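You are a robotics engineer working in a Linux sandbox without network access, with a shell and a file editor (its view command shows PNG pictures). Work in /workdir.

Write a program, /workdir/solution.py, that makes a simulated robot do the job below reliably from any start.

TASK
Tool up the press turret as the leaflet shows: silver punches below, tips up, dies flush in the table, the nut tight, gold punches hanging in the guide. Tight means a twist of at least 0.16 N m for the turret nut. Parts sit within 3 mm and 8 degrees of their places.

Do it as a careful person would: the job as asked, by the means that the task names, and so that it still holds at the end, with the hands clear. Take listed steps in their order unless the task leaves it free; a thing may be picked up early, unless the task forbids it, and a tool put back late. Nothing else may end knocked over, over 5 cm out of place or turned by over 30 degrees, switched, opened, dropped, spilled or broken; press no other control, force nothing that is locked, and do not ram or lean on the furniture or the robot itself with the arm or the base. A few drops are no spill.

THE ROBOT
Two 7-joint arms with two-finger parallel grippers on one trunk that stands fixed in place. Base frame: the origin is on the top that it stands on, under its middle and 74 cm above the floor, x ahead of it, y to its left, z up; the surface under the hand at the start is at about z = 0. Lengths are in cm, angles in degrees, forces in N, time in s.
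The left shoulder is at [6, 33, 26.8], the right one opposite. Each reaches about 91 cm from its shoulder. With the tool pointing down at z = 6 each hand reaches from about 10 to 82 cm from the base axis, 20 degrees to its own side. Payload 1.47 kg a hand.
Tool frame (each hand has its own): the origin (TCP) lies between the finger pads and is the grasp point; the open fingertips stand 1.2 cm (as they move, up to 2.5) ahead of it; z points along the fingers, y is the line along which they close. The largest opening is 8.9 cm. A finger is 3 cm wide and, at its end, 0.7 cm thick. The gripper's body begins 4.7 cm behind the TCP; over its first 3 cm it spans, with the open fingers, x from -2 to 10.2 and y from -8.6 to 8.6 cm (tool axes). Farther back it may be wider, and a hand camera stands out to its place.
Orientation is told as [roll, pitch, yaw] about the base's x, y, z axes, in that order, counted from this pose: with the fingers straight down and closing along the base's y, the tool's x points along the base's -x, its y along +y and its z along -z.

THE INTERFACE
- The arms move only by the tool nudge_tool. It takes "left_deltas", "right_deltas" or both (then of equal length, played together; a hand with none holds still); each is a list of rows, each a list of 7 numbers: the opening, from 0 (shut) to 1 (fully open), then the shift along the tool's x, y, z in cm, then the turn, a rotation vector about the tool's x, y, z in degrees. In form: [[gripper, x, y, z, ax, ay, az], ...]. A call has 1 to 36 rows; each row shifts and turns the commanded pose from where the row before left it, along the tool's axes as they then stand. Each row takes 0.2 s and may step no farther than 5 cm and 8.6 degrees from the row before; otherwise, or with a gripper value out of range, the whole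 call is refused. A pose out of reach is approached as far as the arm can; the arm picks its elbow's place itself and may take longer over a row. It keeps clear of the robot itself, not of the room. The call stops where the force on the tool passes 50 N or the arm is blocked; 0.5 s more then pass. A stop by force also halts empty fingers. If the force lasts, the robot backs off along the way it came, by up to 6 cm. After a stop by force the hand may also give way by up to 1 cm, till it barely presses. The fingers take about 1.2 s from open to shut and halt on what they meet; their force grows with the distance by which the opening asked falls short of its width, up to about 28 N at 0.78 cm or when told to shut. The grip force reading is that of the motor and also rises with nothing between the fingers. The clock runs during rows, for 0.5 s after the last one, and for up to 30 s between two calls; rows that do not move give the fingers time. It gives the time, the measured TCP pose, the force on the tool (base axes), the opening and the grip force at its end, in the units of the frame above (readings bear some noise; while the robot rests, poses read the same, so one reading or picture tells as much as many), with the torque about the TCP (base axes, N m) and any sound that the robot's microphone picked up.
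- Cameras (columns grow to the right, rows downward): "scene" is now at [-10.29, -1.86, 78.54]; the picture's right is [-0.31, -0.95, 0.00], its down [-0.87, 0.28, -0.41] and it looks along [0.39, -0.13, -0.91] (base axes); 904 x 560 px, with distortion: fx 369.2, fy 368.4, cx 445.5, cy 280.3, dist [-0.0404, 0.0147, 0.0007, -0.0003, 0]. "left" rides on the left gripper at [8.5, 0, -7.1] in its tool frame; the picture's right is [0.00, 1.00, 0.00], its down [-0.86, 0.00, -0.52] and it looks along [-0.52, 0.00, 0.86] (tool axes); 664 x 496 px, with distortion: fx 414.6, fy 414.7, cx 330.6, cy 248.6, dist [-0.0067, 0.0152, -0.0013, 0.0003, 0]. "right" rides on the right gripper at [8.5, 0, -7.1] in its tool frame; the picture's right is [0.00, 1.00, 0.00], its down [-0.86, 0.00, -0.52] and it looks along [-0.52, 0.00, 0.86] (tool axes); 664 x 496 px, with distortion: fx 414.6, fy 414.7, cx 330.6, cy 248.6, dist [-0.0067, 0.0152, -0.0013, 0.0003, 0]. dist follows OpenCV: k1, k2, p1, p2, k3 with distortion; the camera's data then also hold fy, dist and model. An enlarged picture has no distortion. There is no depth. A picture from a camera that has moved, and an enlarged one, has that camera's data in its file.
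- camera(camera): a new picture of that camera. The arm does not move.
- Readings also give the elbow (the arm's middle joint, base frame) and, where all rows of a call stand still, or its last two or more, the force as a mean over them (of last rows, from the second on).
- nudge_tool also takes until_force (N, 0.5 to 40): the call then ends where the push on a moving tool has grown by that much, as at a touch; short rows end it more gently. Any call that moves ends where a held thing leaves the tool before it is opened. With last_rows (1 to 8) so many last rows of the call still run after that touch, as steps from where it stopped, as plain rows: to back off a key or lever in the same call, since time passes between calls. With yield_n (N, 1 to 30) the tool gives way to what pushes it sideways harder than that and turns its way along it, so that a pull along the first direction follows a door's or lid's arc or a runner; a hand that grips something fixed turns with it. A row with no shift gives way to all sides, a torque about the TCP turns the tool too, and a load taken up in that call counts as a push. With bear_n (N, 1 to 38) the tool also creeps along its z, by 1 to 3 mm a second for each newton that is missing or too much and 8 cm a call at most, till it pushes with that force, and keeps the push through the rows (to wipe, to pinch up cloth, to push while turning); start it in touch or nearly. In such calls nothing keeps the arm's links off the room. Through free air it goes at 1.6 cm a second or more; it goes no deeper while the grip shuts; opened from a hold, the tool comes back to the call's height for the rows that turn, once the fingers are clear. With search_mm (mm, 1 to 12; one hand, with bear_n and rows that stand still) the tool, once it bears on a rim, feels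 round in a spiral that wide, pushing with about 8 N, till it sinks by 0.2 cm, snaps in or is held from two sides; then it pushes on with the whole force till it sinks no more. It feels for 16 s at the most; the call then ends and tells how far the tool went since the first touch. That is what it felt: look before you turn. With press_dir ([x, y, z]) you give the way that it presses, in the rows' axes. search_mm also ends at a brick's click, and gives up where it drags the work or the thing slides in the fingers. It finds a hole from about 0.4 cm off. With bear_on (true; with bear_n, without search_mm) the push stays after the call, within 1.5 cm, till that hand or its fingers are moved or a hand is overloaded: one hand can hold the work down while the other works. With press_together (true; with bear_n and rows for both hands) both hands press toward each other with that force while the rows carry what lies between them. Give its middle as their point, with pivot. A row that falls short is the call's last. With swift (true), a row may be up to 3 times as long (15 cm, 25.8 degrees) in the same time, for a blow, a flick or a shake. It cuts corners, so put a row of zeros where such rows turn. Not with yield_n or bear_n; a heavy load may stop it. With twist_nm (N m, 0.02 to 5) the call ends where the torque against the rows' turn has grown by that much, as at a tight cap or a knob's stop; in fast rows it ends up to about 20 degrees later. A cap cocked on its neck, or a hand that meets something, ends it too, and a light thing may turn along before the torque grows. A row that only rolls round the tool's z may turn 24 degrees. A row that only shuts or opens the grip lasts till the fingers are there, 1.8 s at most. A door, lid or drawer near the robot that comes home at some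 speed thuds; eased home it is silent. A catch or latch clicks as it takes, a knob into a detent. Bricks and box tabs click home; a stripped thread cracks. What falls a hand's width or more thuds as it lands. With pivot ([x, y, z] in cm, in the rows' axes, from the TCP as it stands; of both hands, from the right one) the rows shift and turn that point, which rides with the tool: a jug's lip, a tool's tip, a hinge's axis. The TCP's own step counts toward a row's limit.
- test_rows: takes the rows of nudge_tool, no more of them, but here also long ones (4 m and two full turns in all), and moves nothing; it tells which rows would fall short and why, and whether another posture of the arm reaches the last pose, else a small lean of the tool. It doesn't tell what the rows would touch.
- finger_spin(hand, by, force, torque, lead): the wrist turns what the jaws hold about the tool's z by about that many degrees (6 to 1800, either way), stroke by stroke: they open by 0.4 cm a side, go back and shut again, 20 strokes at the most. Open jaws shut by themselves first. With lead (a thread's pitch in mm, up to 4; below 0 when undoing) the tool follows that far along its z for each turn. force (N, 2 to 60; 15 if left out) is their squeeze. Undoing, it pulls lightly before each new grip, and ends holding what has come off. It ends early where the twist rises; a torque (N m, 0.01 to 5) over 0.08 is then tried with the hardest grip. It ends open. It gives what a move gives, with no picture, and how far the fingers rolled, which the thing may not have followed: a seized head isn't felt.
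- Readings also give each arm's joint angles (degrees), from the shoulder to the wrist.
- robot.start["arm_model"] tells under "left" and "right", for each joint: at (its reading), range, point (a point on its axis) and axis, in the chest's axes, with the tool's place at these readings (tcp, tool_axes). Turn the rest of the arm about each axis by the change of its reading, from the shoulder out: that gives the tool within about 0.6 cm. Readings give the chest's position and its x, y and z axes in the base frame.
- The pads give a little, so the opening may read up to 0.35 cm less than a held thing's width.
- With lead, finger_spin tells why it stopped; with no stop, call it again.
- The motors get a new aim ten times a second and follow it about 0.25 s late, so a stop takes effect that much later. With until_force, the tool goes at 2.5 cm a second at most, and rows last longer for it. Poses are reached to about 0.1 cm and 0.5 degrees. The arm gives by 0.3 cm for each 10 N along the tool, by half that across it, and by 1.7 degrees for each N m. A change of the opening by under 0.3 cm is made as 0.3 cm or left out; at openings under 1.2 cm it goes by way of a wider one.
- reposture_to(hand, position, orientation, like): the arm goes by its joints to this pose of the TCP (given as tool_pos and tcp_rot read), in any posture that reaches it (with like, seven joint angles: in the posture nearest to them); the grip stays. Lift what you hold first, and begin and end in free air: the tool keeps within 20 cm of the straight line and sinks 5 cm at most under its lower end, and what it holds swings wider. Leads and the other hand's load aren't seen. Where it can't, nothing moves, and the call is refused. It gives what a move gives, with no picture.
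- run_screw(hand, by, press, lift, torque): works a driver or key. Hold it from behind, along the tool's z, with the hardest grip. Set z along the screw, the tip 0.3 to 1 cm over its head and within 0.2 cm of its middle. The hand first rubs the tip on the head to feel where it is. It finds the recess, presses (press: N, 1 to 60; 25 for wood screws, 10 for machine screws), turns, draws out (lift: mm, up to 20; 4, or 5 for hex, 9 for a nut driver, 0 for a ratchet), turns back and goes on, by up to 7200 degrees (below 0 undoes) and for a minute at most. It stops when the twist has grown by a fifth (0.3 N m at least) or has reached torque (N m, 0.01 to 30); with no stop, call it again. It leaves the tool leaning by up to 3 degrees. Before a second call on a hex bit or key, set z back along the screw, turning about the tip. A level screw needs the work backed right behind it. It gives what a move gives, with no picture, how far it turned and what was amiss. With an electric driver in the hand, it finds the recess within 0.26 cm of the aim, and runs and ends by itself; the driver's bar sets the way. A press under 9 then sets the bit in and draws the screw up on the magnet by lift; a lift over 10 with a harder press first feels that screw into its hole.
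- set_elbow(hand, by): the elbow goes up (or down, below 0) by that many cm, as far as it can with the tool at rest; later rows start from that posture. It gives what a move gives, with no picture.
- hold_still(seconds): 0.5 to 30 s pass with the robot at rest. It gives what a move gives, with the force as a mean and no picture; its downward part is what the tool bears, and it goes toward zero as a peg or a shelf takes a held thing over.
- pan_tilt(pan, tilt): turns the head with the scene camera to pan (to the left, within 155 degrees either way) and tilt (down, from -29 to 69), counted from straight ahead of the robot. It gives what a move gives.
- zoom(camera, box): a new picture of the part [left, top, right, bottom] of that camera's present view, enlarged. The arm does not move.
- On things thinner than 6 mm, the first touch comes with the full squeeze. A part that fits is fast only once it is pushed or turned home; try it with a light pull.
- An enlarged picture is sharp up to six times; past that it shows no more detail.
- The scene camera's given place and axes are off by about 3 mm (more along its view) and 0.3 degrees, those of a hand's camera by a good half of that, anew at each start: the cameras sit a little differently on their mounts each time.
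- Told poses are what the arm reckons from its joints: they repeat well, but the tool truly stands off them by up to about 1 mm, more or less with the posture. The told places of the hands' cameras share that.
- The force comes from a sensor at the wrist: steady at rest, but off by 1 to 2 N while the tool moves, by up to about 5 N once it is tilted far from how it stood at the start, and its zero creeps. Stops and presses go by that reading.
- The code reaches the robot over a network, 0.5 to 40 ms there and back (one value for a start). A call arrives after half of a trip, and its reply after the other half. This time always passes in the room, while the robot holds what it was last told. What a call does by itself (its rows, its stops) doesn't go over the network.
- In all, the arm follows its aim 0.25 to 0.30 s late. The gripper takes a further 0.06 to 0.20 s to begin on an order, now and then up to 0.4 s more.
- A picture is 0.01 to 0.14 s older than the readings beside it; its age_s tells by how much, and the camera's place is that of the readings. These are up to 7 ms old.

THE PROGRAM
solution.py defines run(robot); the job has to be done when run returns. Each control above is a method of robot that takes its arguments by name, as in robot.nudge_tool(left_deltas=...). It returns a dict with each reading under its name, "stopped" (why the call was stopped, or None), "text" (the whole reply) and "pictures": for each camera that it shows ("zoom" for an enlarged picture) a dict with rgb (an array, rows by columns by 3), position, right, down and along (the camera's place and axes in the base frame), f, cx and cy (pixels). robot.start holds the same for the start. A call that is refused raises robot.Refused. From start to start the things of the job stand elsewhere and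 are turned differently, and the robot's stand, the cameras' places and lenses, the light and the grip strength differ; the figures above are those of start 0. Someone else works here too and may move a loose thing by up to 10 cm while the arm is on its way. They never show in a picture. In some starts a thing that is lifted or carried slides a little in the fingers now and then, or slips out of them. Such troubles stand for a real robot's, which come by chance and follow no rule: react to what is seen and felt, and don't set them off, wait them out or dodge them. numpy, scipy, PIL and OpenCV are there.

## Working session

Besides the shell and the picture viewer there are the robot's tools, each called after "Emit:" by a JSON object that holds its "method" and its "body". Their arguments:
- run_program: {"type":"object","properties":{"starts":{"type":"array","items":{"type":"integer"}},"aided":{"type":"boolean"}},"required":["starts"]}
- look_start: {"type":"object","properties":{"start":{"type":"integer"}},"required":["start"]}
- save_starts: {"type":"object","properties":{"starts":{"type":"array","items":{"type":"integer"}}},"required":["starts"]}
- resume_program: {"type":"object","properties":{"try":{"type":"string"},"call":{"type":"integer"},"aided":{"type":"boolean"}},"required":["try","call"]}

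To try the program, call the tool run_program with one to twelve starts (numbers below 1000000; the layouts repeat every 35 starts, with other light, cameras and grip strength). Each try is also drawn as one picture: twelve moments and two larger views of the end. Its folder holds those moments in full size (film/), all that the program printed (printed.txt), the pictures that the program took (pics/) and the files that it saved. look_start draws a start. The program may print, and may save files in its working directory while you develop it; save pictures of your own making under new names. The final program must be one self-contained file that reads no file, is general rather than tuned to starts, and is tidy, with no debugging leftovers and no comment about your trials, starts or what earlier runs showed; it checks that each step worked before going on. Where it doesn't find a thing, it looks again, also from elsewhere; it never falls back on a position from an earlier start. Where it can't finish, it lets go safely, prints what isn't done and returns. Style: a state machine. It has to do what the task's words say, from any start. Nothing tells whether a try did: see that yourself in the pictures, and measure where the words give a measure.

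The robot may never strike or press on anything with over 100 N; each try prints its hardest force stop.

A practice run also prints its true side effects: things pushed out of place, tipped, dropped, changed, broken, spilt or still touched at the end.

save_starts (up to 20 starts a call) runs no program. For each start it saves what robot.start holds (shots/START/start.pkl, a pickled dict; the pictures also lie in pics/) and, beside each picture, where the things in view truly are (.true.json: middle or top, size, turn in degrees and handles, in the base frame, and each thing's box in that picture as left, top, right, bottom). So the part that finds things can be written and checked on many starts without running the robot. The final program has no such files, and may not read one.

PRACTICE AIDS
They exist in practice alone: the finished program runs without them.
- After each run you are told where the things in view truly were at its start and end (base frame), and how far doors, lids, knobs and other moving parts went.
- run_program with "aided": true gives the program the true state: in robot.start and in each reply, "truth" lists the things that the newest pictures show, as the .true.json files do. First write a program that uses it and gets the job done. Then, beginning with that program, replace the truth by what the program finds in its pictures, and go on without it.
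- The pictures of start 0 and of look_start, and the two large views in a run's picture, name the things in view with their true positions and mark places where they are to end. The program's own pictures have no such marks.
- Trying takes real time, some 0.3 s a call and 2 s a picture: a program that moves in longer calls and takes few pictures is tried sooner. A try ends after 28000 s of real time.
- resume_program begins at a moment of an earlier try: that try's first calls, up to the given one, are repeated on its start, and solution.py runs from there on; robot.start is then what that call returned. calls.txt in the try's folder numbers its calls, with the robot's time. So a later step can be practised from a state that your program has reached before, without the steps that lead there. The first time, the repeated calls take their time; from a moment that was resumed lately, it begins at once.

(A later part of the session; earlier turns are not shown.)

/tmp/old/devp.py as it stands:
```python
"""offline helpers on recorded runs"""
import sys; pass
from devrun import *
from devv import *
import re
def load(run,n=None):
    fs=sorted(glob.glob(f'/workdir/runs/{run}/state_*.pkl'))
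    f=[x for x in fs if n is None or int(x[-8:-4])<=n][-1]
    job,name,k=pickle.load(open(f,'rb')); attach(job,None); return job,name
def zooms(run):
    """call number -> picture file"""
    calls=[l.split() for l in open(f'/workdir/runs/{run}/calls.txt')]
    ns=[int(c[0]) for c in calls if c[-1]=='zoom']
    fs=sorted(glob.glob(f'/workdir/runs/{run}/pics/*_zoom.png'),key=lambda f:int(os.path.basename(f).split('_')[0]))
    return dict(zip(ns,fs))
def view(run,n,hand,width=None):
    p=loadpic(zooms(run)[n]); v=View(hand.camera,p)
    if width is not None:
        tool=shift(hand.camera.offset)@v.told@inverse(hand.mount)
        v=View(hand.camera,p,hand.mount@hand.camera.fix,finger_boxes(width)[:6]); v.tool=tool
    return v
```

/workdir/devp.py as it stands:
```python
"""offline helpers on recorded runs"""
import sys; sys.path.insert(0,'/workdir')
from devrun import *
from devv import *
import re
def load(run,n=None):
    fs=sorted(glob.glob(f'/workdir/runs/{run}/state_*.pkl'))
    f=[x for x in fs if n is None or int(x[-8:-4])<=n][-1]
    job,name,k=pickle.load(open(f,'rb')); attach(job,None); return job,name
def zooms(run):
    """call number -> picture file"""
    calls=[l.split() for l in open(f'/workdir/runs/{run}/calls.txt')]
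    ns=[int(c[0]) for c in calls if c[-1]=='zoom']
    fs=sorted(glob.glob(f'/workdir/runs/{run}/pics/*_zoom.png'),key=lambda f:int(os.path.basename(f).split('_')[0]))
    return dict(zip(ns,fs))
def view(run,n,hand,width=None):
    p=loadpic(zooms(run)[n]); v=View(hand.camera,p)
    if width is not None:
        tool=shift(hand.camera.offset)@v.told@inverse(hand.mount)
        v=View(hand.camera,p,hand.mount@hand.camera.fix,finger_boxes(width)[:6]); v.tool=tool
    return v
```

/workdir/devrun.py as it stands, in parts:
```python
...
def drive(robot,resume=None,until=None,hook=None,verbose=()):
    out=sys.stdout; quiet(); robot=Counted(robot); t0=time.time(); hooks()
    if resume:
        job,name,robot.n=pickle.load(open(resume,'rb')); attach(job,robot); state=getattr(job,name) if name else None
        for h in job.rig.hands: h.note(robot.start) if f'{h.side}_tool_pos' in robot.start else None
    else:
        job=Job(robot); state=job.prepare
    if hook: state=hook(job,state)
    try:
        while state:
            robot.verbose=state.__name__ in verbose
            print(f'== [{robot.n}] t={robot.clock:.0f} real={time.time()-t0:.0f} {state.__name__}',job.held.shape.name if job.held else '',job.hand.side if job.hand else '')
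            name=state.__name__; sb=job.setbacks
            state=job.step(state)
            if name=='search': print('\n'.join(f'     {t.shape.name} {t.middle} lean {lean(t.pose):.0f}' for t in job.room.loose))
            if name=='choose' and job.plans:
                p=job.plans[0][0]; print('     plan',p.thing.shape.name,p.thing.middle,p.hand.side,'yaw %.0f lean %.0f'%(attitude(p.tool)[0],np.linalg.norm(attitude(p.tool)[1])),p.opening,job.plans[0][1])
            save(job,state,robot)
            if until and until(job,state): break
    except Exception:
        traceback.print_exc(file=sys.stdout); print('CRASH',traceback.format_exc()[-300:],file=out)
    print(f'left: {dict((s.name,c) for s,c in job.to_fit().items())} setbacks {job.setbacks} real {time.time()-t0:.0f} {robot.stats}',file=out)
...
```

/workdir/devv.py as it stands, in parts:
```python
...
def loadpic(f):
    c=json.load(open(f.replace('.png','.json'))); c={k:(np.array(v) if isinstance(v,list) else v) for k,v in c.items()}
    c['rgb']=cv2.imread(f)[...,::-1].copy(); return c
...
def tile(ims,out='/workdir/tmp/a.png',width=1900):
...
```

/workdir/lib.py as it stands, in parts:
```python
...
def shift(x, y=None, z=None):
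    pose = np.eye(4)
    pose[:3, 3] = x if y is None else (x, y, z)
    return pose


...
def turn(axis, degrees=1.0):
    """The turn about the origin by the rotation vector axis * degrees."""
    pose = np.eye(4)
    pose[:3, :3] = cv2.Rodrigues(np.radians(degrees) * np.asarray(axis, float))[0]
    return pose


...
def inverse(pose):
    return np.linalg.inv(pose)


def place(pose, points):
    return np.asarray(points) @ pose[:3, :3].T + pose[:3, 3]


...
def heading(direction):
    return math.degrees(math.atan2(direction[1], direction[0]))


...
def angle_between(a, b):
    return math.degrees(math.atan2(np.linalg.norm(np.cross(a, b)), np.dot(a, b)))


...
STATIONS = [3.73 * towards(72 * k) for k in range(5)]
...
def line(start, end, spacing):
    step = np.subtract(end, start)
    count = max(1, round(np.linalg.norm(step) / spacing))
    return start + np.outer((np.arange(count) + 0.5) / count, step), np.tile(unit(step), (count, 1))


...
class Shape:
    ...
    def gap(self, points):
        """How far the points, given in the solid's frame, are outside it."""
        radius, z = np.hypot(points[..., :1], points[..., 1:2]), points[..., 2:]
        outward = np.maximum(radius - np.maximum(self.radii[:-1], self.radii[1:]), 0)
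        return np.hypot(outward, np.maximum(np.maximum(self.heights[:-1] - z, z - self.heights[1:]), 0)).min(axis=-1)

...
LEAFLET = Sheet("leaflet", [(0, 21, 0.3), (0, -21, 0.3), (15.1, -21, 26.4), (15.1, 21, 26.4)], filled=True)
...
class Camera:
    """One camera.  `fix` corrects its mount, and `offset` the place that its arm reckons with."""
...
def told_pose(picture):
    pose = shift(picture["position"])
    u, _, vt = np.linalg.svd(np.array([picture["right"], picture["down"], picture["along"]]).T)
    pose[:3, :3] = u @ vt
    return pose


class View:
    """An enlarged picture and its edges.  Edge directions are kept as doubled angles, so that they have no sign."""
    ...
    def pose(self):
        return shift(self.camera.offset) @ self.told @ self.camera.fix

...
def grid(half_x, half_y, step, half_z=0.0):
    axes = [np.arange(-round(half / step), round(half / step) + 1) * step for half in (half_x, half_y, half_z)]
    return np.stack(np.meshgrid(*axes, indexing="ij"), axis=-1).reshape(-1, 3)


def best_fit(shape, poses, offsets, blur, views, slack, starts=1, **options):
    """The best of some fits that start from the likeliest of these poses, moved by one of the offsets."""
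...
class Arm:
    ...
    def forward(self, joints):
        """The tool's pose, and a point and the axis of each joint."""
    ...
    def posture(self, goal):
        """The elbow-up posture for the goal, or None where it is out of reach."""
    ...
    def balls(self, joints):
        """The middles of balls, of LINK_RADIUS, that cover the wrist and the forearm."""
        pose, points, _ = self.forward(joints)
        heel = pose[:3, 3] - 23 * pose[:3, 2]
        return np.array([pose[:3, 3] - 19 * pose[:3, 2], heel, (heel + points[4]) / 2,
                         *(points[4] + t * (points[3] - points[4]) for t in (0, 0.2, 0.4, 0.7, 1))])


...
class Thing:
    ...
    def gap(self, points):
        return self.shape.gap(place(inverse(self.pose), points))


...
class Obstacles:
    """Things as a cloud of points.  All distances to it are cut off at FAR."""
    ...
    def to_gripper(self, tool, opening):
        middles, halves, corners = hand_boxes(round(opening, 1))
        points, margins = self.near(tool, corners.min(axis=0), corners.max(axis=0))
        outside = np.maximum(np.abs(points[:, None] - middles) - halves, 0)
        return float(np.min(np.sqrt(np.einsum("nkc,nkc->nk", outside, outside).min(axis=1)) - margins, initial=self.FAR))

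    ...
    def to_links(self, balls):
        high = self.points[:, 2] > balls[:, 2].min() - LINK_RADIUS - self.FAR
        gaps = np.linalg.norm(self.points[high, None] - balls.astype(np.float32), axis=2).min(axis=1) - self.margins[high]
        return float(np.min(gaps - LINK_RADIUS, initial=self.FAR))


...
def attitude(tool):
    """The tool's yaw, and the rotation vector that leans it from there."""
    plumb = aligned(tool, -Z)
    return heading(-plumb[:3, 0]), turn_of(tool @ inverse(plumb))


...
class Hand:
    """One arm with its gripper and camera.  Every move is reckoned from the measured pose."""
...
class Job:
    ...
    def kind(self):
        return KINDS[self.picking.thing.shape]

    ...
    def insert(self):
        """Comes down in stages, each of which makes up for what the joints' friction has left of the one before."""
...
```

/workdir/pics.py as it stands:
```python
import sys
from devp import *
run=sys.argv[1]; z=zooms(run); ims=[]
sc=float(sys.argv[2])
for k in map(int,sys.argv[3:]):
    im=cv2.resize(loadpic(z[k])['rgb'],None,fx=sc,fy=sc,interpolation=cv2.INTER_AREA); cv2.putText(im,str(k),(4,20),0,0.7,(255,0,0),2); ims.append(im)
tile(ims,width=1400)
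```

```bash
cd /workdir; python3 - <<'E'
import sys; sys.path.insert(0,'/workdir')
from devp import *
for run in ('044_start86',):
    z=zooms(run)
    prev=0
    for k,f in z.items():
        c=json.load(open(f.replace('.png','.json')))
        if c['f']!=798 and not 795<c['f']<803: print(k,np.round(c['position'],1),np.round(c['along'],2),round(c['f']))
E
```

```text
6 [-9.1 -0.  79.4] [ 0.53 -0.   -0.85] 612
7 [-9.1 -0.  79.4] [ 0.53 -0.   -0.85] 1856
22 [32.2 -7.  44.8] [-0.37 -0.36 -0.86] 1324
31 [18.3 -9.9 44.9] [ 0.48 -0.18 -0.86] 1331
35 [ 18.1 -10.   32.3] [ 0.49 -0.18 -0.86] 976
44 [32.2 -6.8 32.3] [-0.37 -0.37 -0.86] 975
56 [ 29.1 -20.9  32.4] [-0.17  0.48 -0.86] 977
61 [ 29.1 -21.1  44.8] [-0.18  0.48 -0.86] 1331
92 [ 28.8 -20.8  44.9] [-0.2   0.47 -0.86] 1332
99 [31.  -6.6 44.9] [-0.34 -0.39 -0.85] 1322
103 [31.1 -6.8 32.3] [-0.35 -0.38 -0.86] 972
110 [ 28.7 -20.8  32.4] [-0.2   0.47 -0.86] 975
117 [ 16.8 -12.7  32.3] [ 0.52 -0.01 -0.86] 976
122 [ 16.9 -12.6  44.8] [ 0.52 -0.02 -0.85] 1321
211 [ 20.2 -16.3  38.4] [ 0.24 -0.19 -0.95] 2036
228 [ 39.2 -27.2  38.4] [-0.28  0.1  -0.95] 1663
235 [ 39.4 -19.7  38.3] [-0.29 -0.11 -0.95] 1659
261 [35.6 13.  35.6] [ 0.23  0.19 -0.95] 2034
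266 [42.1  9.  35.7] [ 0.06  0.31 -0.95] 1584
274 [54.4 23.7 35.7] [-0.28 -0.1  -0.95] 1657
284 [35.5  3.7 35.7] [ 0.24  0.19 -0.95] 2032
289 [42.  -0.2 35.6] [ 0.05  0.3  -0.95] 1582
297 [54.3 14.6 35.7] [-0.28 -0.11 -0.95] 1659
323 [16.4 -0.7 14.8] [ 0.5  -0.66 -0.56] 601
329 [16.4 -0.8 14.8] [ 0.5  -0.66 -0.56] 588
347 [41.2 -3.  13.8] [-0.12  0.89 -0.45] 752
361 [  9.8 -12.5  13.4] [ 0.88 -0.11 -0.45] 574
368 [  9.8 -12.5  15.5] [ 0.88 -0.11 -0.45] 759
386 [ 25.7 -28.1  14.6] [ 0.    0.83 -0.56] 583
413 [34.7 -0.8 14.7] [-0.5  -0.66 -0.56] 599
442 [ 40.4 -17.2  14.8] [-0.8   0.21 -0.56] 596
458 [ 39.2 -17.   20.5] [ 0.1  -0.64 -0.76] 574
471 [34.4 -8.3 34.6] [-0.58 -0.3  -0.76] 448
479 [34.3 -8.5 26.8] [-0.58 -0.3  -0.76] 591
485 [42.5 -4.5 16.4] [-0.33 -0.51 -0.79] 1369
502 [ 13.1 -17.3  20.7] [ 0.58  0.21 -0.79] 949
509 [ 13.  -17.3  24.6] [ 0.57  0.21 -0.79] 1450
528 [ 44.5 -26.   16.2] [-0.35  0.51 -0.78] 1359
544 [17.8 -2.2 20.7] [ 0.34 -0.5  -0.8 ] 975
551 [17.7 -2.2 24.5] [ 0.34 -0.5  -0.8 ] 1441
580 [44.3  6.8 16.4] [-0.61 -0.01 -0.79] 1371
592 [ 25.1 -26.   20.9] [ 0.02  0.6  -0.8 ] 916
599 [ 25.2 -26.1  24.6] [ 0.02  0.6  -0.8 ] 1447
608 [56.2 21.1 11.2] [-0.88 -0.06 -0.48] 1228
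620 [32.8 -1.8 20.8] [-0.32 -0.51 -0.8 ] 975
631 [ 23.3 -15.5  22.9] [ 0.25  0.29 -0.92] 974
637 [ 22.5 -17.1  21.7] [ 0.32  0.41 -0.86] 993
648 [33.4 -3.4 23.9] [-0.6  -0.63 -0.49] 813
657 [ 45.4 -11.9  23.1] [-0.6  -0.63 -0.49] 607
666 [ 45.6 -11.7  20.1] [-0.6  -0.63 -0.49] 619
675 [ 45.6 -11.8  19. ] [-0.6  -0.63 -0.49] 619
772 [35.4 17.9 35.8] [ 0.24 -0.2  -0.95] 2036
783 [54.2  6.8 35.6] [-0.29  0.11 -0.95] 1656
788 [54.4 14.4 35.7] [-0.29 -0.11 -0.95] 1662
796 [37.3 -5.8 35.4] [ 0.24 -0.2  -0.95] 2029
806 [ 56.2 -16.8  35.4] [-0.29  0.1  -0.95] 1664
811 [56.3 -9.3 35.4] [-0.29 -0.1  -0.95] 1660
820 [36.1 10.5 17.5] [ 0.46 -0.   -0.89] 1618
825 [35.9 10.5 13. ] [ 0.47  0.   -0.88] 635
840 [28.4 12.  36.1] [ 0.29 -0.11 -0.95] 1653
850 [49.3  4.2 36.1] [-0.29  0.1  -0.95] 1659
855 [49.4 11.8 36. ] [-0.29 -0.11 -0.95] 1663
860 [47.2 12.7 16.3] [-0.54 -0.29 -0.79] 1359
871 [32.7 -2.1 20.7] [-0.33 -0.51 -0.8 ] 972
878 [32.8 -2.1 24.6] [-0.33 -0.5  -0.8 ] 1449
891 [34.3 -9.1 11. ] [ 0.83 -0.29 -0.48] 1182
896 [34.1 -9.   6.4] [ 0.84 -0.28 -0.47] 661
910 [28.4 11.8 36.2] [ 0.29 -0.11 -0.95] 1659
920 [49.3  4.2 36.2] [-0.28  0.11 -0.95] 1656
925 [49.4 11.8 36.2] [-0.29 -0.11 -0.95] 1657
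931 [47.8  3.  17.1] [-0.45  0.26 -0.85] 1464
936 [47.8  2.9 12.8] [-0.44  0.25 -0.86] 740
962 [30.4 15.3 36.2] [ 0.24 -0.21 -0.95] 2036
972 [49.3  4.4 36.3] [-0.29  0.1  -0.95] 1652
977 [49.4 11.8 36.2] [-0.29 -0.1  -0.95] 1657
982 [47.7 12.  16.3] [-0.55 -0.27 -0.79] 1363
993 [ 38.1 -17.   20.8] [-0.57  0.18 -0.8 ] 962
1000 [ 38.  -17.   24.5] [-0.57  0.18 -0.8 ] 1440
1009 [ 30.2 -44.7  18.6] [ 0.43  0.28 -0.86] 630
1021 [ 27.5 -21.3  32.7] [-0.12  0.5  -0.86] 499
1029 [ 27.5 -21.2  31.4] [-0.12  0.5  -0.86] 628
1034 [ 40.  -11.6  16.9] [ 0.14  0.5  -0.85] 1246
1045 [ 25.5 -21.5  31. ] [-0.    0.51 -0.86] 850
1051 [ 25.6 -21.6  31.1] [-0.    0.51 -0.86] 853
1057 [ 25.6 -21.6  31.1] [-0.    0.51 -0.86] 855
1067 [ 31.8 -18.4  33.6] [-0.4   0.33 -0.86] 1246
1097 [ 31.7 -21.   22.1] [-0.43 -0.29 -0.86] 1213
1108 [ 30.  -11.1  32.6] [-0.48 -0.19 -0.86] 756
1116 [ 30.  -11.1  31.6] [-0.48 -0.18 -0.86] 1240
1122 [ 34.8 -29.6  22.1] [-0.36  0.37 -0.86] 1220
1132 [ 28.2 -16.9  32.6] [-0.3   0.42 -0.86] 778
1140 [ 28.4 -16.9  31.5] [-0.3   0.42 -0.85] 1233
1145 [ 25.7 -41.4  21.9] [ 0.21  0.49 -0.85] 1218
1155 [ 25.3 -25.1  32.6] [ 0.02  0.52 -0.86] 744
1163 [ 25.4 -25.3  31.5] [ 0.01  0.52 -0.86] 1237
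1171 [ 32.2 -28.1  19.8] [-0.65 -0.28 -0.7 ] 1014
1298 [ 31.1 -20.1  22.4] [-0.41 -0.3  -0.86] 1221
1308 [33.1 -3.4 32.7] [-0.33 -0.4  -0.86] 774
1316 [33.3 -3.3 31.5] [-0.33 -0.4  -0.85] 1237
1339 [ 34.  -42.   16.4] [-0.84 -0.22 -0.49] 824
1351 [ 40.5 -17.6  27. ] [-0.84  0.25 -0.49] 629
1359 [ 40.7 -17.6  26.8] [-0.84  0.25 -0.49] 899
1371 [14.2 -3.4 48.4] [ 0.31 -0.26 -0.91] 1814
1386 [ 39.1 -17.9  48.4] [-0.38  0.14 -0.92] 1469
1391 [39.2 -8.  48.4] [-0.38 -0.14 -0.91] 1474
```

View /workdir/runs/044_start86/film.png

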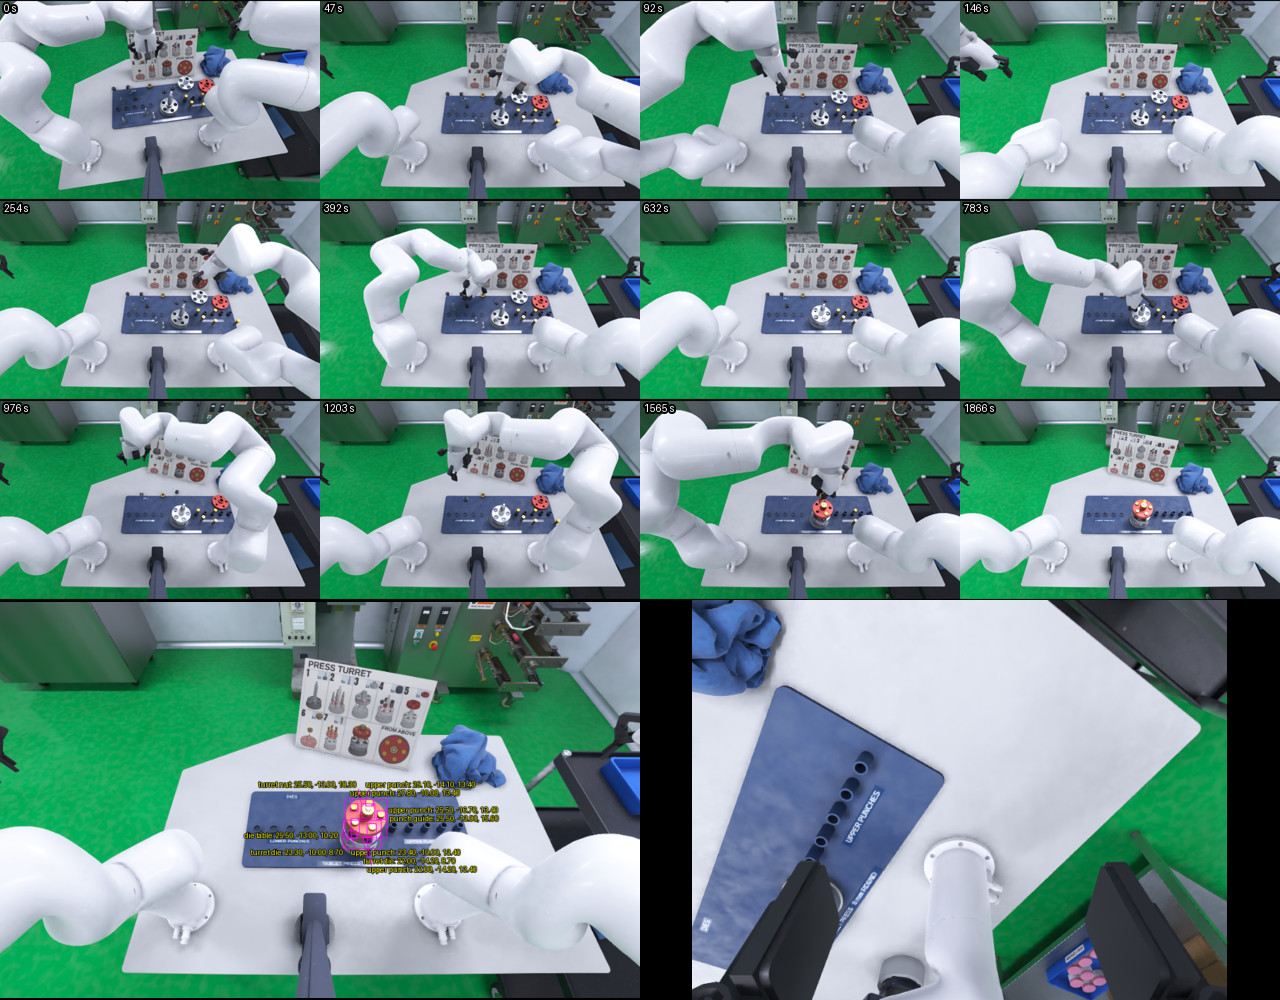

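View /workdir/runs/044_start95/film.png

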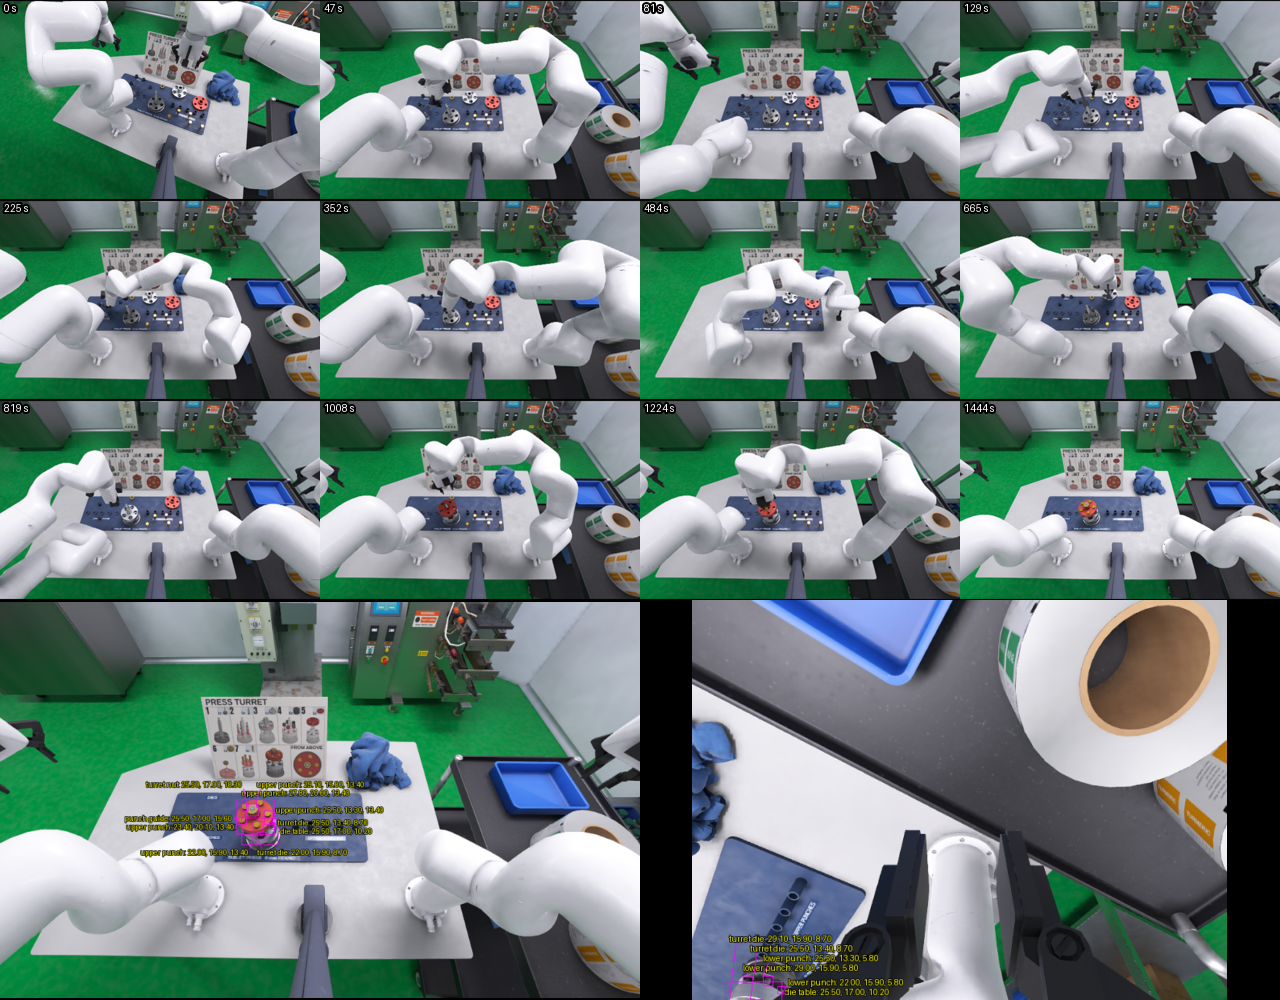

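```bash
cd /workdir && python3 pics.py 044_start86 0.52 608 620 631 637 648 657 666 675; sed -n 608,700p runs/044_start86/calls.txt | awk '{printf "%s %s %s; ",$1,$2,substr($4,1,5)}'; ls runs/044_start86/film
```

```text
608 747.9 zoom; 609 748.7 nudge; 610 751.6 nudge; 611 753.0 nudge; 612 754.1 nudge; 613 754.3 test_; 614 755.4 nudge; 615 756.9 nudge; 616 758.4 nudge; 617 760.0 nudge; 618 761.1 nudge; 619 765.6 nudge; 620 765.6 zoom; 621 767.2 test_; 622 768.7 nudge; 623 770.3 nudge; 624 771.8 nudge; 625 773.3 nudge; 626 774.9 nudge; 627 776.4 nudge; 628 777.9 nudge; 629 778.8 nudge; 630 783.4 nudge; 631 783.4 zoom; 632 785.0 nudge; 633 785.9 nudge; 634 786.8 nudge; 635 789.4 nudge; 636 790.9 nudge; 637 790.9 zoom; 638 792.3 test_; 639 793.8 nudge; 640 795.5 nudge; 641 797.0 nudge; 642 798.5 nudge; 643 800.0 nudge; 644 805.8 nudge; 645 806.5 nudge; 646 807.2 nudge; 647 807.9 nudge; 648 807.9 zoom; 649 809.0 test_; 650 810.3 nudge; 651 811.8 nudge; 652 812.9 nudge; 653 820.8 nudge; 654 821.6 nudge; 655 822.3 nudge; 656 823.0 nudge; 657 823.0 zoom; 658 823.9 test_; 659 825.8 nudge; 660 827.0 nudge; 661 834.7 nudge; 662 836.7 nudge; 663 837.4 nudge; 664 838.1 nudge; 665 838.9 nudge; 666 838.9 zoom; 667 839.8 test_; 668 841.9 nudge; 669 842.9 nudge; 670 850.6 nudge; 671 853.0 nudge; 672 853.7 nudge; 673 854.4 nudge; 674 855.1 nudge; 675 855.1 zoom; 676 855.7 test_; 677 858.0 nudge; 678 858.9 nudge; 679 866.6 nudge; 680 869.2 nudge; 681 872.9 nudge; 682 873.8 nudge; 683 875.7 nudge; 684 877.5 nudge; 685 877.7 test_; 686 879.0 nudge; 687 880.5 nudge; 688 882.0 nudge; 689 883.6 nudge; 690 885.1 nudge; 691 886.6 nudge; 692 888.2 nudge; 693 889.7 nudge; 694 891.2 nudge; 695 892.0 set_e; 696 892.9 set_e; 697 894.4 nudge; 698 895.2 set_e; 699 896.0 set_e; 700 897.4 nudge; 00_0s.png
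01_47s.png
02_92s.png
03_146s.png
04_254s.png
05_392s.png
06_632s.png
07_783s.png
08_976s.png
09_1203s.png
10_1565s.png
11_1866s.png
```

View /workdir/tmp/a.png

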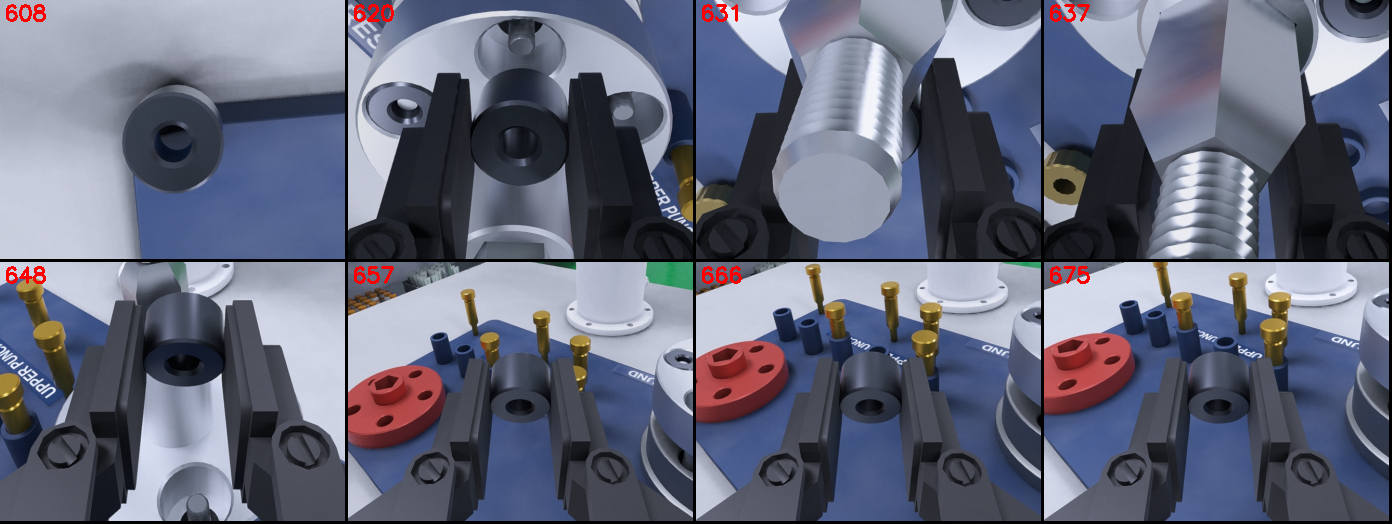

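Emit:
{"method": "save_starts", "body": {"starts": [86]}}

```text
shots/86: start.pkl, pics/000_scene.true.json, pics/000_right.true.json, pics/000_left.true.json
```

```bash
cd /workdir && python3 - <<'E'
import json,glob
for s in range(35):
    for f in glob.glob(f'shots/{s}/pics/000_*.true.json'):
        t=json.load(open(f)); t=t['things'] if isinstance(t,dict) else t
        l=[x for x in t if 'leaflet' in x['name']]
        if l: print(s,{k:v for k,v in l[0].items() if k not in('name','box')}); break
E
python3 - <<'E'
import sys; sys.path.insert(0,'/workdir')
from devv import *
ims=[cv2.imread(f'/workdir/runs/044_start86/film/{n}.png')[...,::-1] for n in ('06_632s','07_783s','08_976s','11_1866s')]
print(ims[0].shape); tile(ims,width=1850)
E
```

```text
10 {'centre': [57.0, -10.4, 13.3], 'size': [42.0, 19.3, 26.5], 'yaw': -89.0, 'tilt': 0, 'foot_top_z': [0.0, 26.5]}
12 {'centre': [58.5, -13.0, 13.3], 'size': [42.0, 19.3, 26.5], 'yaw': -90.0, 'tilt': 0, 'foot_top_z': [0.0, 26.5]}
25 {'centre': [58.5, 17.0, 13.3], 'size': [42.0, 19.3, 26.5], 'yaw': -90.0, 'tilt': 0, 'foot_top_z': [0.0, 26.5]}
28 {'centre': [58.5, 17.0, 13.3], 'size': [42.0, 19.3, 26.5], 'yaw': -90.0, 'tilt': 0, 'foot_top_z': [0.0, 26.5]}
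(400, 640, 3)
```

View /workdir/tmp/a.png

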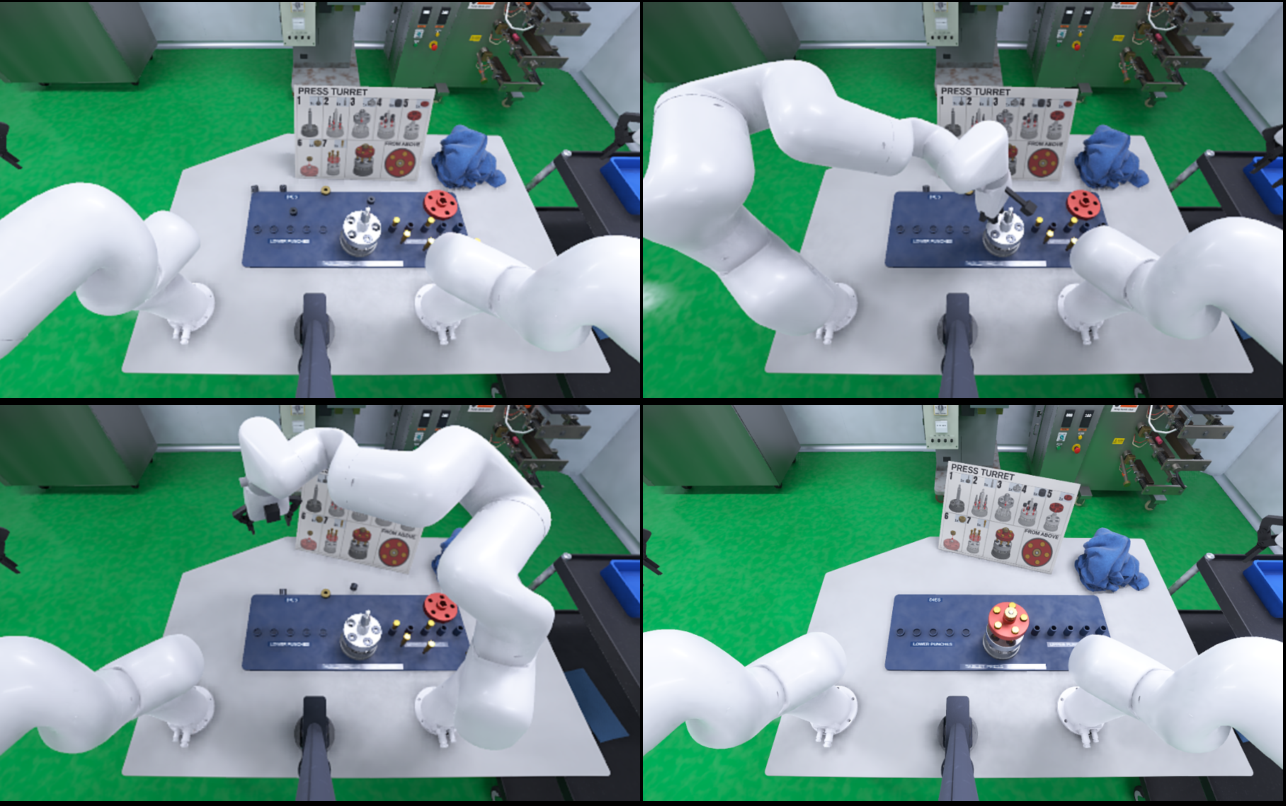

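```bash
cd /workdir && cat > t74.py <<'E'
from devp import *
run='044_start86'; z=zooms(run)
cam=Camera('left',loadpic(f'runs/{run}/pics/000_left.png'))
def sv(a,b): return [View(cam,loadpic(f)) for k,f in z.items() if a<k<b and 795<json.load(open(f.replace('.png','.json')))['f']<803]
for a,b in ((123,205),(684,770)):
    vs=sv(a,b)
    s=best_fit(LEAFLET,[shift(52,-13,0)@turn(Z,y) for y in range(-30,31,2)],grid(12,10,0.5),0.4,vs,(1,1,0.01,0.01,0.01,2),starts=3,reaches=(0.5,0.3,0.2,0.15))
    print(len(vs),s.pose[:3,3],heading(s.pose[:3,0]),s.score,'centre',place(s.pose,(9.6,0,0)))
    if a==123: L=Thing(LEAFLET,s.pose,0)
st=pickle.load(open('shots/86/start.pkl','rb'))
class R: start=st
h=Hand(R,'left')
for k in (620,631,637,648,657,666,675):
    p=loadpic(z[k]); tool=told_pose(p)@inverse(h.mount); j=h.arm.posture(tool); balls=h.arm.balls(j)
    ob=Obstacles([L]); ob.FAR=30
    print(k,tool[:3,3],tool[:3,2],j,'links',ob.to_links(balls),'gripper',ob.to_gripper(tool,2.4),'pts',h.arm.forward(j)[1][3:].tolist().__repr__()[:0],h.arm.forward(j)[1][3:].round(0).tolist())
E
python3 t74.py; cat shots/86/pics/000_scene.true.json | python3 -c "
import json,sys; t=json.load(sys.stdin); t=t['things'] if isinstance(t,dict) else t
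for x in t: print(x['name'],x['centre'],x.get('tilt'))" | tail -4
```

```text
24 [ 48.1  -14.18  -0.03] -2.8218886658931566 0.612877087792575 centre [ 57.69 -14.65  -0.04]
24 [ 43.2  -22.3   -0.02] 0.0311304592111768 0.4144256871053619 centre [ 52.8  -22.29  -0.02]
620 [27.85 -9.6  14.66] [-0.06 -0.09 -0.99] [ 60.7    5.49   0.19 125.44   7.41  46.26 113.98] links 27.52911376953125 gripper 21.53079605102539 pts  [[10.0, 26.0, 55.0], [25.0, -1.0, 39.0], [25.0, -1.0, 39.0], [29.0, -8.0, 30.0]]
631 [27.67 -9.65 14.64] [-0.04 -0.16 -0.99] [ 60.79   3.17   0.18 129.65   9.69  40.46 -68.91] links 27.987442016601562 gripper 21.71220588684082 pts  [[9.0, 27.0, 56.0], [24.0, 0.0, 38.0], [24.0, 0.0, 38.0], [28.0, -7.0, 29.0]]
637 [ 27.4  -10.19  14.61] [ 0.05 -0.04 -1.  ] [ 64.37   5.9   -0.08 125.    -2.58  45.87 -55.74] links 29.666568756103516 gripper 21.839696884155273 pts  [[10.0, 26.0, 55.0], [23.0, -2.0, 39.0], [23.0, -2.0, 39.0], [27.0, -10.0, 30.0]]
648 [28.65 -8.95 15.6 ] [-0.74 -0.68  0.02] [  29.17   34.85    1.23  115.95   75.25   98.82 -157.47] links 4.5215559005737305 gripper 8.629008293151855 pts  [[24.0, 23.0, 48.0], [44.0, 11.0, 22.0], [44.0, 11.0, 22.0], [40.0, 1.0, 15.0]]
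657 [ 40.66 -17.48  14.85] [-0.74 -0.68  0.02] [  25.12   58.01    9.3    76.88   73.29   97.78 -140.09] links -5.352715492248535 gripper 0.0 pts  [[31.0, 21.0, 38.0], [55.0, 3.0, 20.0], [55.0, 3.0, 20.0], [52.0, -7.0, 14.0]]
666 [ 40.85 -17.29  11.82] [-0.74 -0.68  0.02] [  24.8    62.15    9.67   74.46   72.1    97.31 -141.65] links -5.726988792419434 gripper 0.0 pts  [[31.0, 20.0, 36.0], [55.0, 3.0, 17.0], [55.0, 3.0, 17.0], [52.0, -7.0, 11.0]]
675 [ 40.89 -17.34  10.8 ] [-0.74 -0.68  0.02] [  24.79   63.71    9.84   73.35   71.74   97.09 -142.06] links -5.499570369720459 gripper 0.0 pts  [[32.0, 20.0, 35.0], [56.0, 3.0, 16.0], [56.0, 3.0, 16.0], [52.0, -7.0, 10.0]]
turret die [44.0, 20.0, 1.3] 25
upper punch [24.5, -25.8, 4.2] 0
lower punch [33.0, 14.3, 4.2] 0
turret die [34.7, 6.7, 1.7] 0
```

```bash
cd /workdir && cat > t75.py <<'E'
from devp import *
run='044_start95'; z=zooms(run)
st=pickle.load(open('shots/25/start.pkl','rb'))
class R: start=st
h=Hand(R,'right'); l=Hand(R,'left')
calls=[x.split() for x in open(f'runs/{run}/calls.txt')]
for k,f in z.items():
    c=json.load(open(f.replace('.png','.json')))
    tool=told_pose(c)@inverse(h.mount)
    if k>120 and k<560 and not (k-1 in z): print(k,calls[k-1][1],tool[:3,3].round(1),'yaw %.0f lean %.0f'%(attitude(tool)[0],np.linalg.norm(attitude(tool)[1])),round(c['f']))
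j=l.arm.posture(l.parking); print(l.parking[:3,3],j,l.arm.forward(j)[1].round(1))
E
python3 t75.py
```

```text
125 133.8 [25.7 16.9 37.9] yaw 26 lean 0 1323
132 141.4 [ 38.7 -13.1  31.4] yaw 90 lean 31 798
140 145.6 [25.8  0.5 31.3] yaw 60 lean 31 798
148 149.8 [38.8 14.  31.3] yaw 90 lean 31 798
160 158.0 [25.9 27.5 31.4] yaw 60 lean 31 798
168 162.3 [39.  40.9 31.4] yaw 90 lean 31 798
177 167.8 [22.4 53.6 31.4] yaw 120 lean 31 798
203 217.1 [32.2 31.9 12.5] yaw 103 lean 25 801
217 240.5 [25.8 12.4 11.8] yaw 98 lean 25 600
224 251.4 [25.7 12.4 14.1] yaw 98 lean 25 802
230 259.1 [27.2 31.9 12.4] yaw 126 lean 32 752
246 283.2 [30.3 15.6 12. ] yaw 164 lean 32 565
253 294.1 [30.4 15.6 14. ] yaw 164 lean 32 749
262 304.9 [33.5 35.6 12.6] yaw 97 lean 18 879
282 334.4 [23.4 21.4 12.2] yaw -98 lean 18 633
295 358.8 [21.8 14.3 12.4] yaw 75 lean 21 625
302 369.8 [21.8 14.3 14.2] yaw 76 lean 21 870
327 399.1 [21.1 50.9 12.5] yaw -71 lean 25 798
345 424.3 [28.1 20.9 12.1] yaw -127 lean 25 594
352 435.3 [28.2 20.8 14.2] yaw -127 lean 25 806
358 450.4 [21.8 39.  12.5] yaw -153 lean 30 771
363 456.5 [22. 39.  8.] yaw -153 lean 30 521
411 526.3 [ 32.7 -22.2  28.8] yaw -40 lean 13 2043
427 542.9 [ 40.2 -26.5  28.8] yaw 160 lean 13 1656
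434 548.6 [ 40.1 -23.4  28.8] yaw -160 lean 13 1658
440 557.6 [ 36.  -26.   12.3] yaw -95 lean 12 1260
456 585.2 [23.5 21.1 12.5] yaw 82 lean 12 702
463 596.1 [23.6 21.  14.6] yaw 82 lean 12 1256
474 608.3 [37.7 51.3 31.4] yaw -150 lean 31 798
489 622.2 [22.  43.8 31.3] yaw 90 lean 31 798
497 626.5 [40.9 30.7 31.4] yaw 90 lean 31 798
508 633.5 [23.9 16.2 31.4] yaw 60 lean 31 798
519 640.6 [41.   3.7 31.4] yaw 90 lean 31 798
529 647.5 [ 25.2 -12.3  31.5] yaw 30 lean 31 798
538 656.9 [40.1  5.5 15. ] yaw 4 lean 9 573
553 675.5 [25.4 16.7 29.1] yaw 78 lean 9 450
[23.01 60.   38.8 ] [-57.81 -29.29  -0.   117.95   0.    91.33   0.19] [[ 6.  33.  26.8]
 [ 6.  33.  26.8]
 [-1.6 20.9 52.4]
 [ 0.8 24.7 54.9]
 [19.  53.6 63.5]
 [19.  53.6 63.5]
 [23.  60.  53.8]]
```

```bash
cd /workdir && sed -n 460,476p runs/044_start95/calls.txt | awk '{printf "%s %s %s; ",$1,$2,$4}'; cat probe.py; python3 pics.py 044_start95 0.5 440 456 463
```

```text
460 593.2 nudge_tool; 461 594.1 nudge_tool; 462 596.1 nudge_tool; 463 596.1 zoom; 464 596.9 test_rows; 465 598.2 nudge_tool; 466 598.9 nudge_tool; 467 599.1 test_rows; 468 599.9 nudge_tool; 469 604.0 reposture_to; 470 604.0 test_rows; 471 605.6 nudge_tool; 472 607.1 nudge_tool; 473 608.3 nudge_tool; 474 608.3 zoom; 475 608.4 zoom; 476 608.5 zoom; def run(robot):
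    s=robot.start
    print(s['text'][:60].replace('\n',' '), [ (k,s[k]) for k in ('stopped','right_tool_pos','right_contact_force','left_tool_pos')])
    r=robot.zoom(camera='scene',box=[380,240,560,380])
    t=r['truth']; t=t['things'] if isinstance(t,dict) else t
    print([(x['name'],x.get('centre'),x.get('yaw')) for x in t if 'hub' in x['name'] or ('lower' in x['name'])])
```

```bash
cd /workdir && cat > solution.py <<'E'
def run(robot):
    print(robot.start['text'][:1500])
    robot.camera(camera='scene')
E
```

```text
(no output)
```

Emit:
{"method": "resume_program", "body": {"try": "044_start95", "call": 465}}

```text
start 95: the program ran to its end; ended at 598 s after 1 calls; force stops 0; side effects: none; picture: runs/046_start95/film.png
truly, at the start (base frame, cm): die table middle [40.5, 5.5, 4.4], turned -21.0 degrees; punch guide middle [37.4, -10.2, 2.6], turned -90.0 degrees; lower punch middle [26.3, 33.0, 4.2], turned -74.0 degrees; turret die middle [37.5, 26.5, 1.7], turned -90.0 degrees; upper punch middle [19.8, -6.8, 4.2], turned -151.0 degrees; lower punch middle [31.9, 32.7, 4.2], turned -78.0 degrees; turret die middle [41.9, 33.7, 1.7], turned 153.0 degrees; upper punch middle [24.5, 1.6, 4.2], turned 125.0 degrees; turret die middle [42.8, 40.1, 1.7], turned -120.0 degrees; upper punch middle [19.0, 6.0, 4.2], turned 126.0 degrees; lower punch middle [33.2, 36.8, 4.2], turned 152.0 degrees; upper punch middle [25.1, -5.5, 4.2], turned -39.0 degrees; turret die middle [35.6, 41.0, 1.7], turned 102.0 degrees; upper punch middle [20.0, -13.9, 4.2], turned 21.0 degrees; turret nut middle [40.8, 18.3, 1.7], turned 136.0 degrees; turret leaflet middle [58.5, 17.0, 13.3], turned -90.0 degrees
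truly, at the end (base frame, cm): die table middle [40.5, 5.5, 4.4], turned -21.0 degrees; punch guide middle [37.4, -10.2, 2.6], turned -90.0 degrees; lower punch middle [29.0, 15.9, 5.8], turned -33.0 degrees; turret die middle [37.5, 26.5, 1.7], turned -90.0 degrees; upper punch middle [19.8, -6.8, 4.2], turned -151.0 degrees; lower punch middle [25.5, 13.3, 5.8], turned -83.0 degrees; turret die middle [41.9, 33.7, 1.7], turned 153.0 degrees; upper punch middle [24.5, 1.6, 4.2], turned 125.0 degrees; lower punch middle [23.3, 20.0, 5.8], turned 71.0 degrees; turret die middle [42.8, 40.1, 1.7], turned -120.0 degrees; upper punch middle [19.0, 6.0, 4.2], turned 126.0 degrees; lower punch middle [22.0, 15.9, 5.8], turned 129.0 degrees; turret die middle [24.9, 38.3, 1.7], turned -122.0 degrees; upper punch middle [25.1, -5.5, 4.2], turned -39.0 degrees; lower punch middle [27.7, 20.0, 5.8], turned 61.0 degrees; turret die middle [35.6, 41.0, 1.7], turned 102.0 degrees
clock: 598.2
left_tool_pos: [22.87, 60.02, 38.78]
left_tcp_rot: [0.3, 0.2, -121.9]
left_contact_force: [0.1, -0.5, -0.2]
left_ft_torque: [0.07, 0.01, 0.0]
left_width: 2.16
left_finger_force: 0.1
left_joint angles: [-56.3, -29.6, -1.4, 118.2, -0.4, 91.2, 0.6]
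left_elbow: [0.39, 24.81, 54.88]
right_tool_pos: [23.42, 21.15, 20.93]
right_tcp_rot: [0.6, 11.5, 82.2]
right_contact_force: [0.5, 0.5, 0.0]
right_ft_torque: [-0.08, 0.07, -0.02]
right_width: 5.28
right_finger_force: 0.1
right_joint angles: [64.9, 30.7, 10.9, 76.9, -6.5, 84.4, 174.0]
right_elbow: [13.29, -15.0, 49.42]
right joints allow a turn about the tool's z of: [0.0, -130.0]
chest position: [-0.02, -0.0, 26.8]
chest axes: [[1.0, 0.0, 0.0001], [0.0, 1.0, 0.0001], [-0.0001, -0.0001, 1.0]]
head pan, tilt: [0.0, 58.0]
stops so far: 1
stopped in row 5 (left hand): the arm was blocked (arm near the other arm); the commanded pose is now the measured one
```

```bash
cd /workdir; cp lib.py solution.py; ls runs/046_start95/pics; cp runs/046_start95/pics/*scene.png tmp/ 2>/dev/null; ls -t runs/046_start95/pics/*scene.png | head -1 | xargs -I{} cp {} tmp/a.png
```

```text
515_scene.json
515_scene.png
```

View /workdir/tmp/a.png

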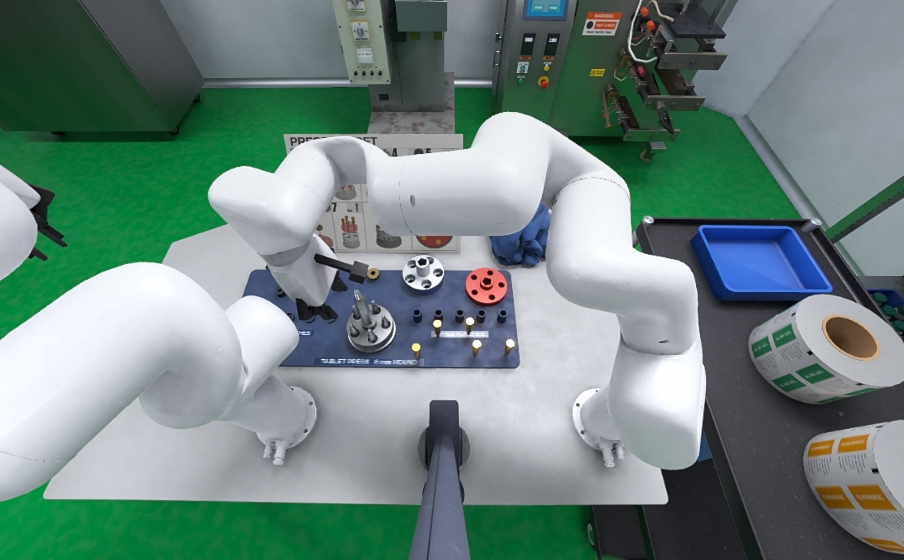

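```bash
cd /workdir && cat > t76.py <<'E'
from devp import *
out=collections.defaultdict(list); tl=collections.defaultdict(list)
for run in [os.path.basename(d) for d in sorted(glob.glob('runs/03[79]_start*'))]:
    for f in sorted(glob.glob(f'runs/{run}/state_*.pkl')):
        job,name,k=pickle.load(open(f,'rb'))
        if name=='line_up':
            h=job.hand; kind=job.kind
            tl[kind.shape.name].append(round(angle_between(h.pose[:3,2],-Z)))
            if kind.spots is STATIONS:
                part=Thing(kind.shape,h.pose@job.held.pose)
                out[kind.shape.name].append(round(float(job.room.hub.gap(line((h.pose@h.mount)[:3,3],part.middle,0.5)[0]).min()),1))
for k,v in out.items(): print(k,len(v),sorted(v)[:25])
for k,v in tl.items(): print(k,sorted(v)[-8:])
E
python3 t76.py
```

```text
lower punch 70 [2.5, 2.6, 2.6, 2.6, 2.6, 2.6, 2.6, 2.6, 2.6, 2.7, 2.7, 2.7, 2.7, 2.7, 2.7, 2.7, 2.7, 2.7, 2.7, 2.7, 2.7, 2.7, 2.7, 2.7, 2.7]
die 66 [2.6, 2.6, 2.6, 2.6, 2.6, 2.6, 2.6, 2.6, 2.6, 2.6, 2.6, 2.6, 2.6, 2.6, 2.7, 2.7, 2.7, 2.7, 2.7, 2.7, 2.7, 2.7, 2.7, 2.7, 2.7]
upper punch 60 [3.3, 3.3, 3.3, 3.3, 3.3, 3.3, 3.3, 3.3, 3.3, 3.4, 3.4, 3.4, 3.4, 3.4, 3.4, 3.4, 3.4, 3.4, 3.4, 3.4, 3.5, 3.5, 3.6, 3.6, 3.6]
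lower punch [25, 25, 26, 32, 32, 32, 40, 40]
die table [9, 9, 9, 9, 9, 9, 9, 9]
die [6, 6, 6, 6, 7, 15, 16, 17]
punch guide [0, 0, 0, 0, 1, 1, 1, 3]
nut [0, 0, 0, 0, 1, 1, 1, 1]
upper punch [30, 30, 30, 30, 30, 30, 40, 50]
```

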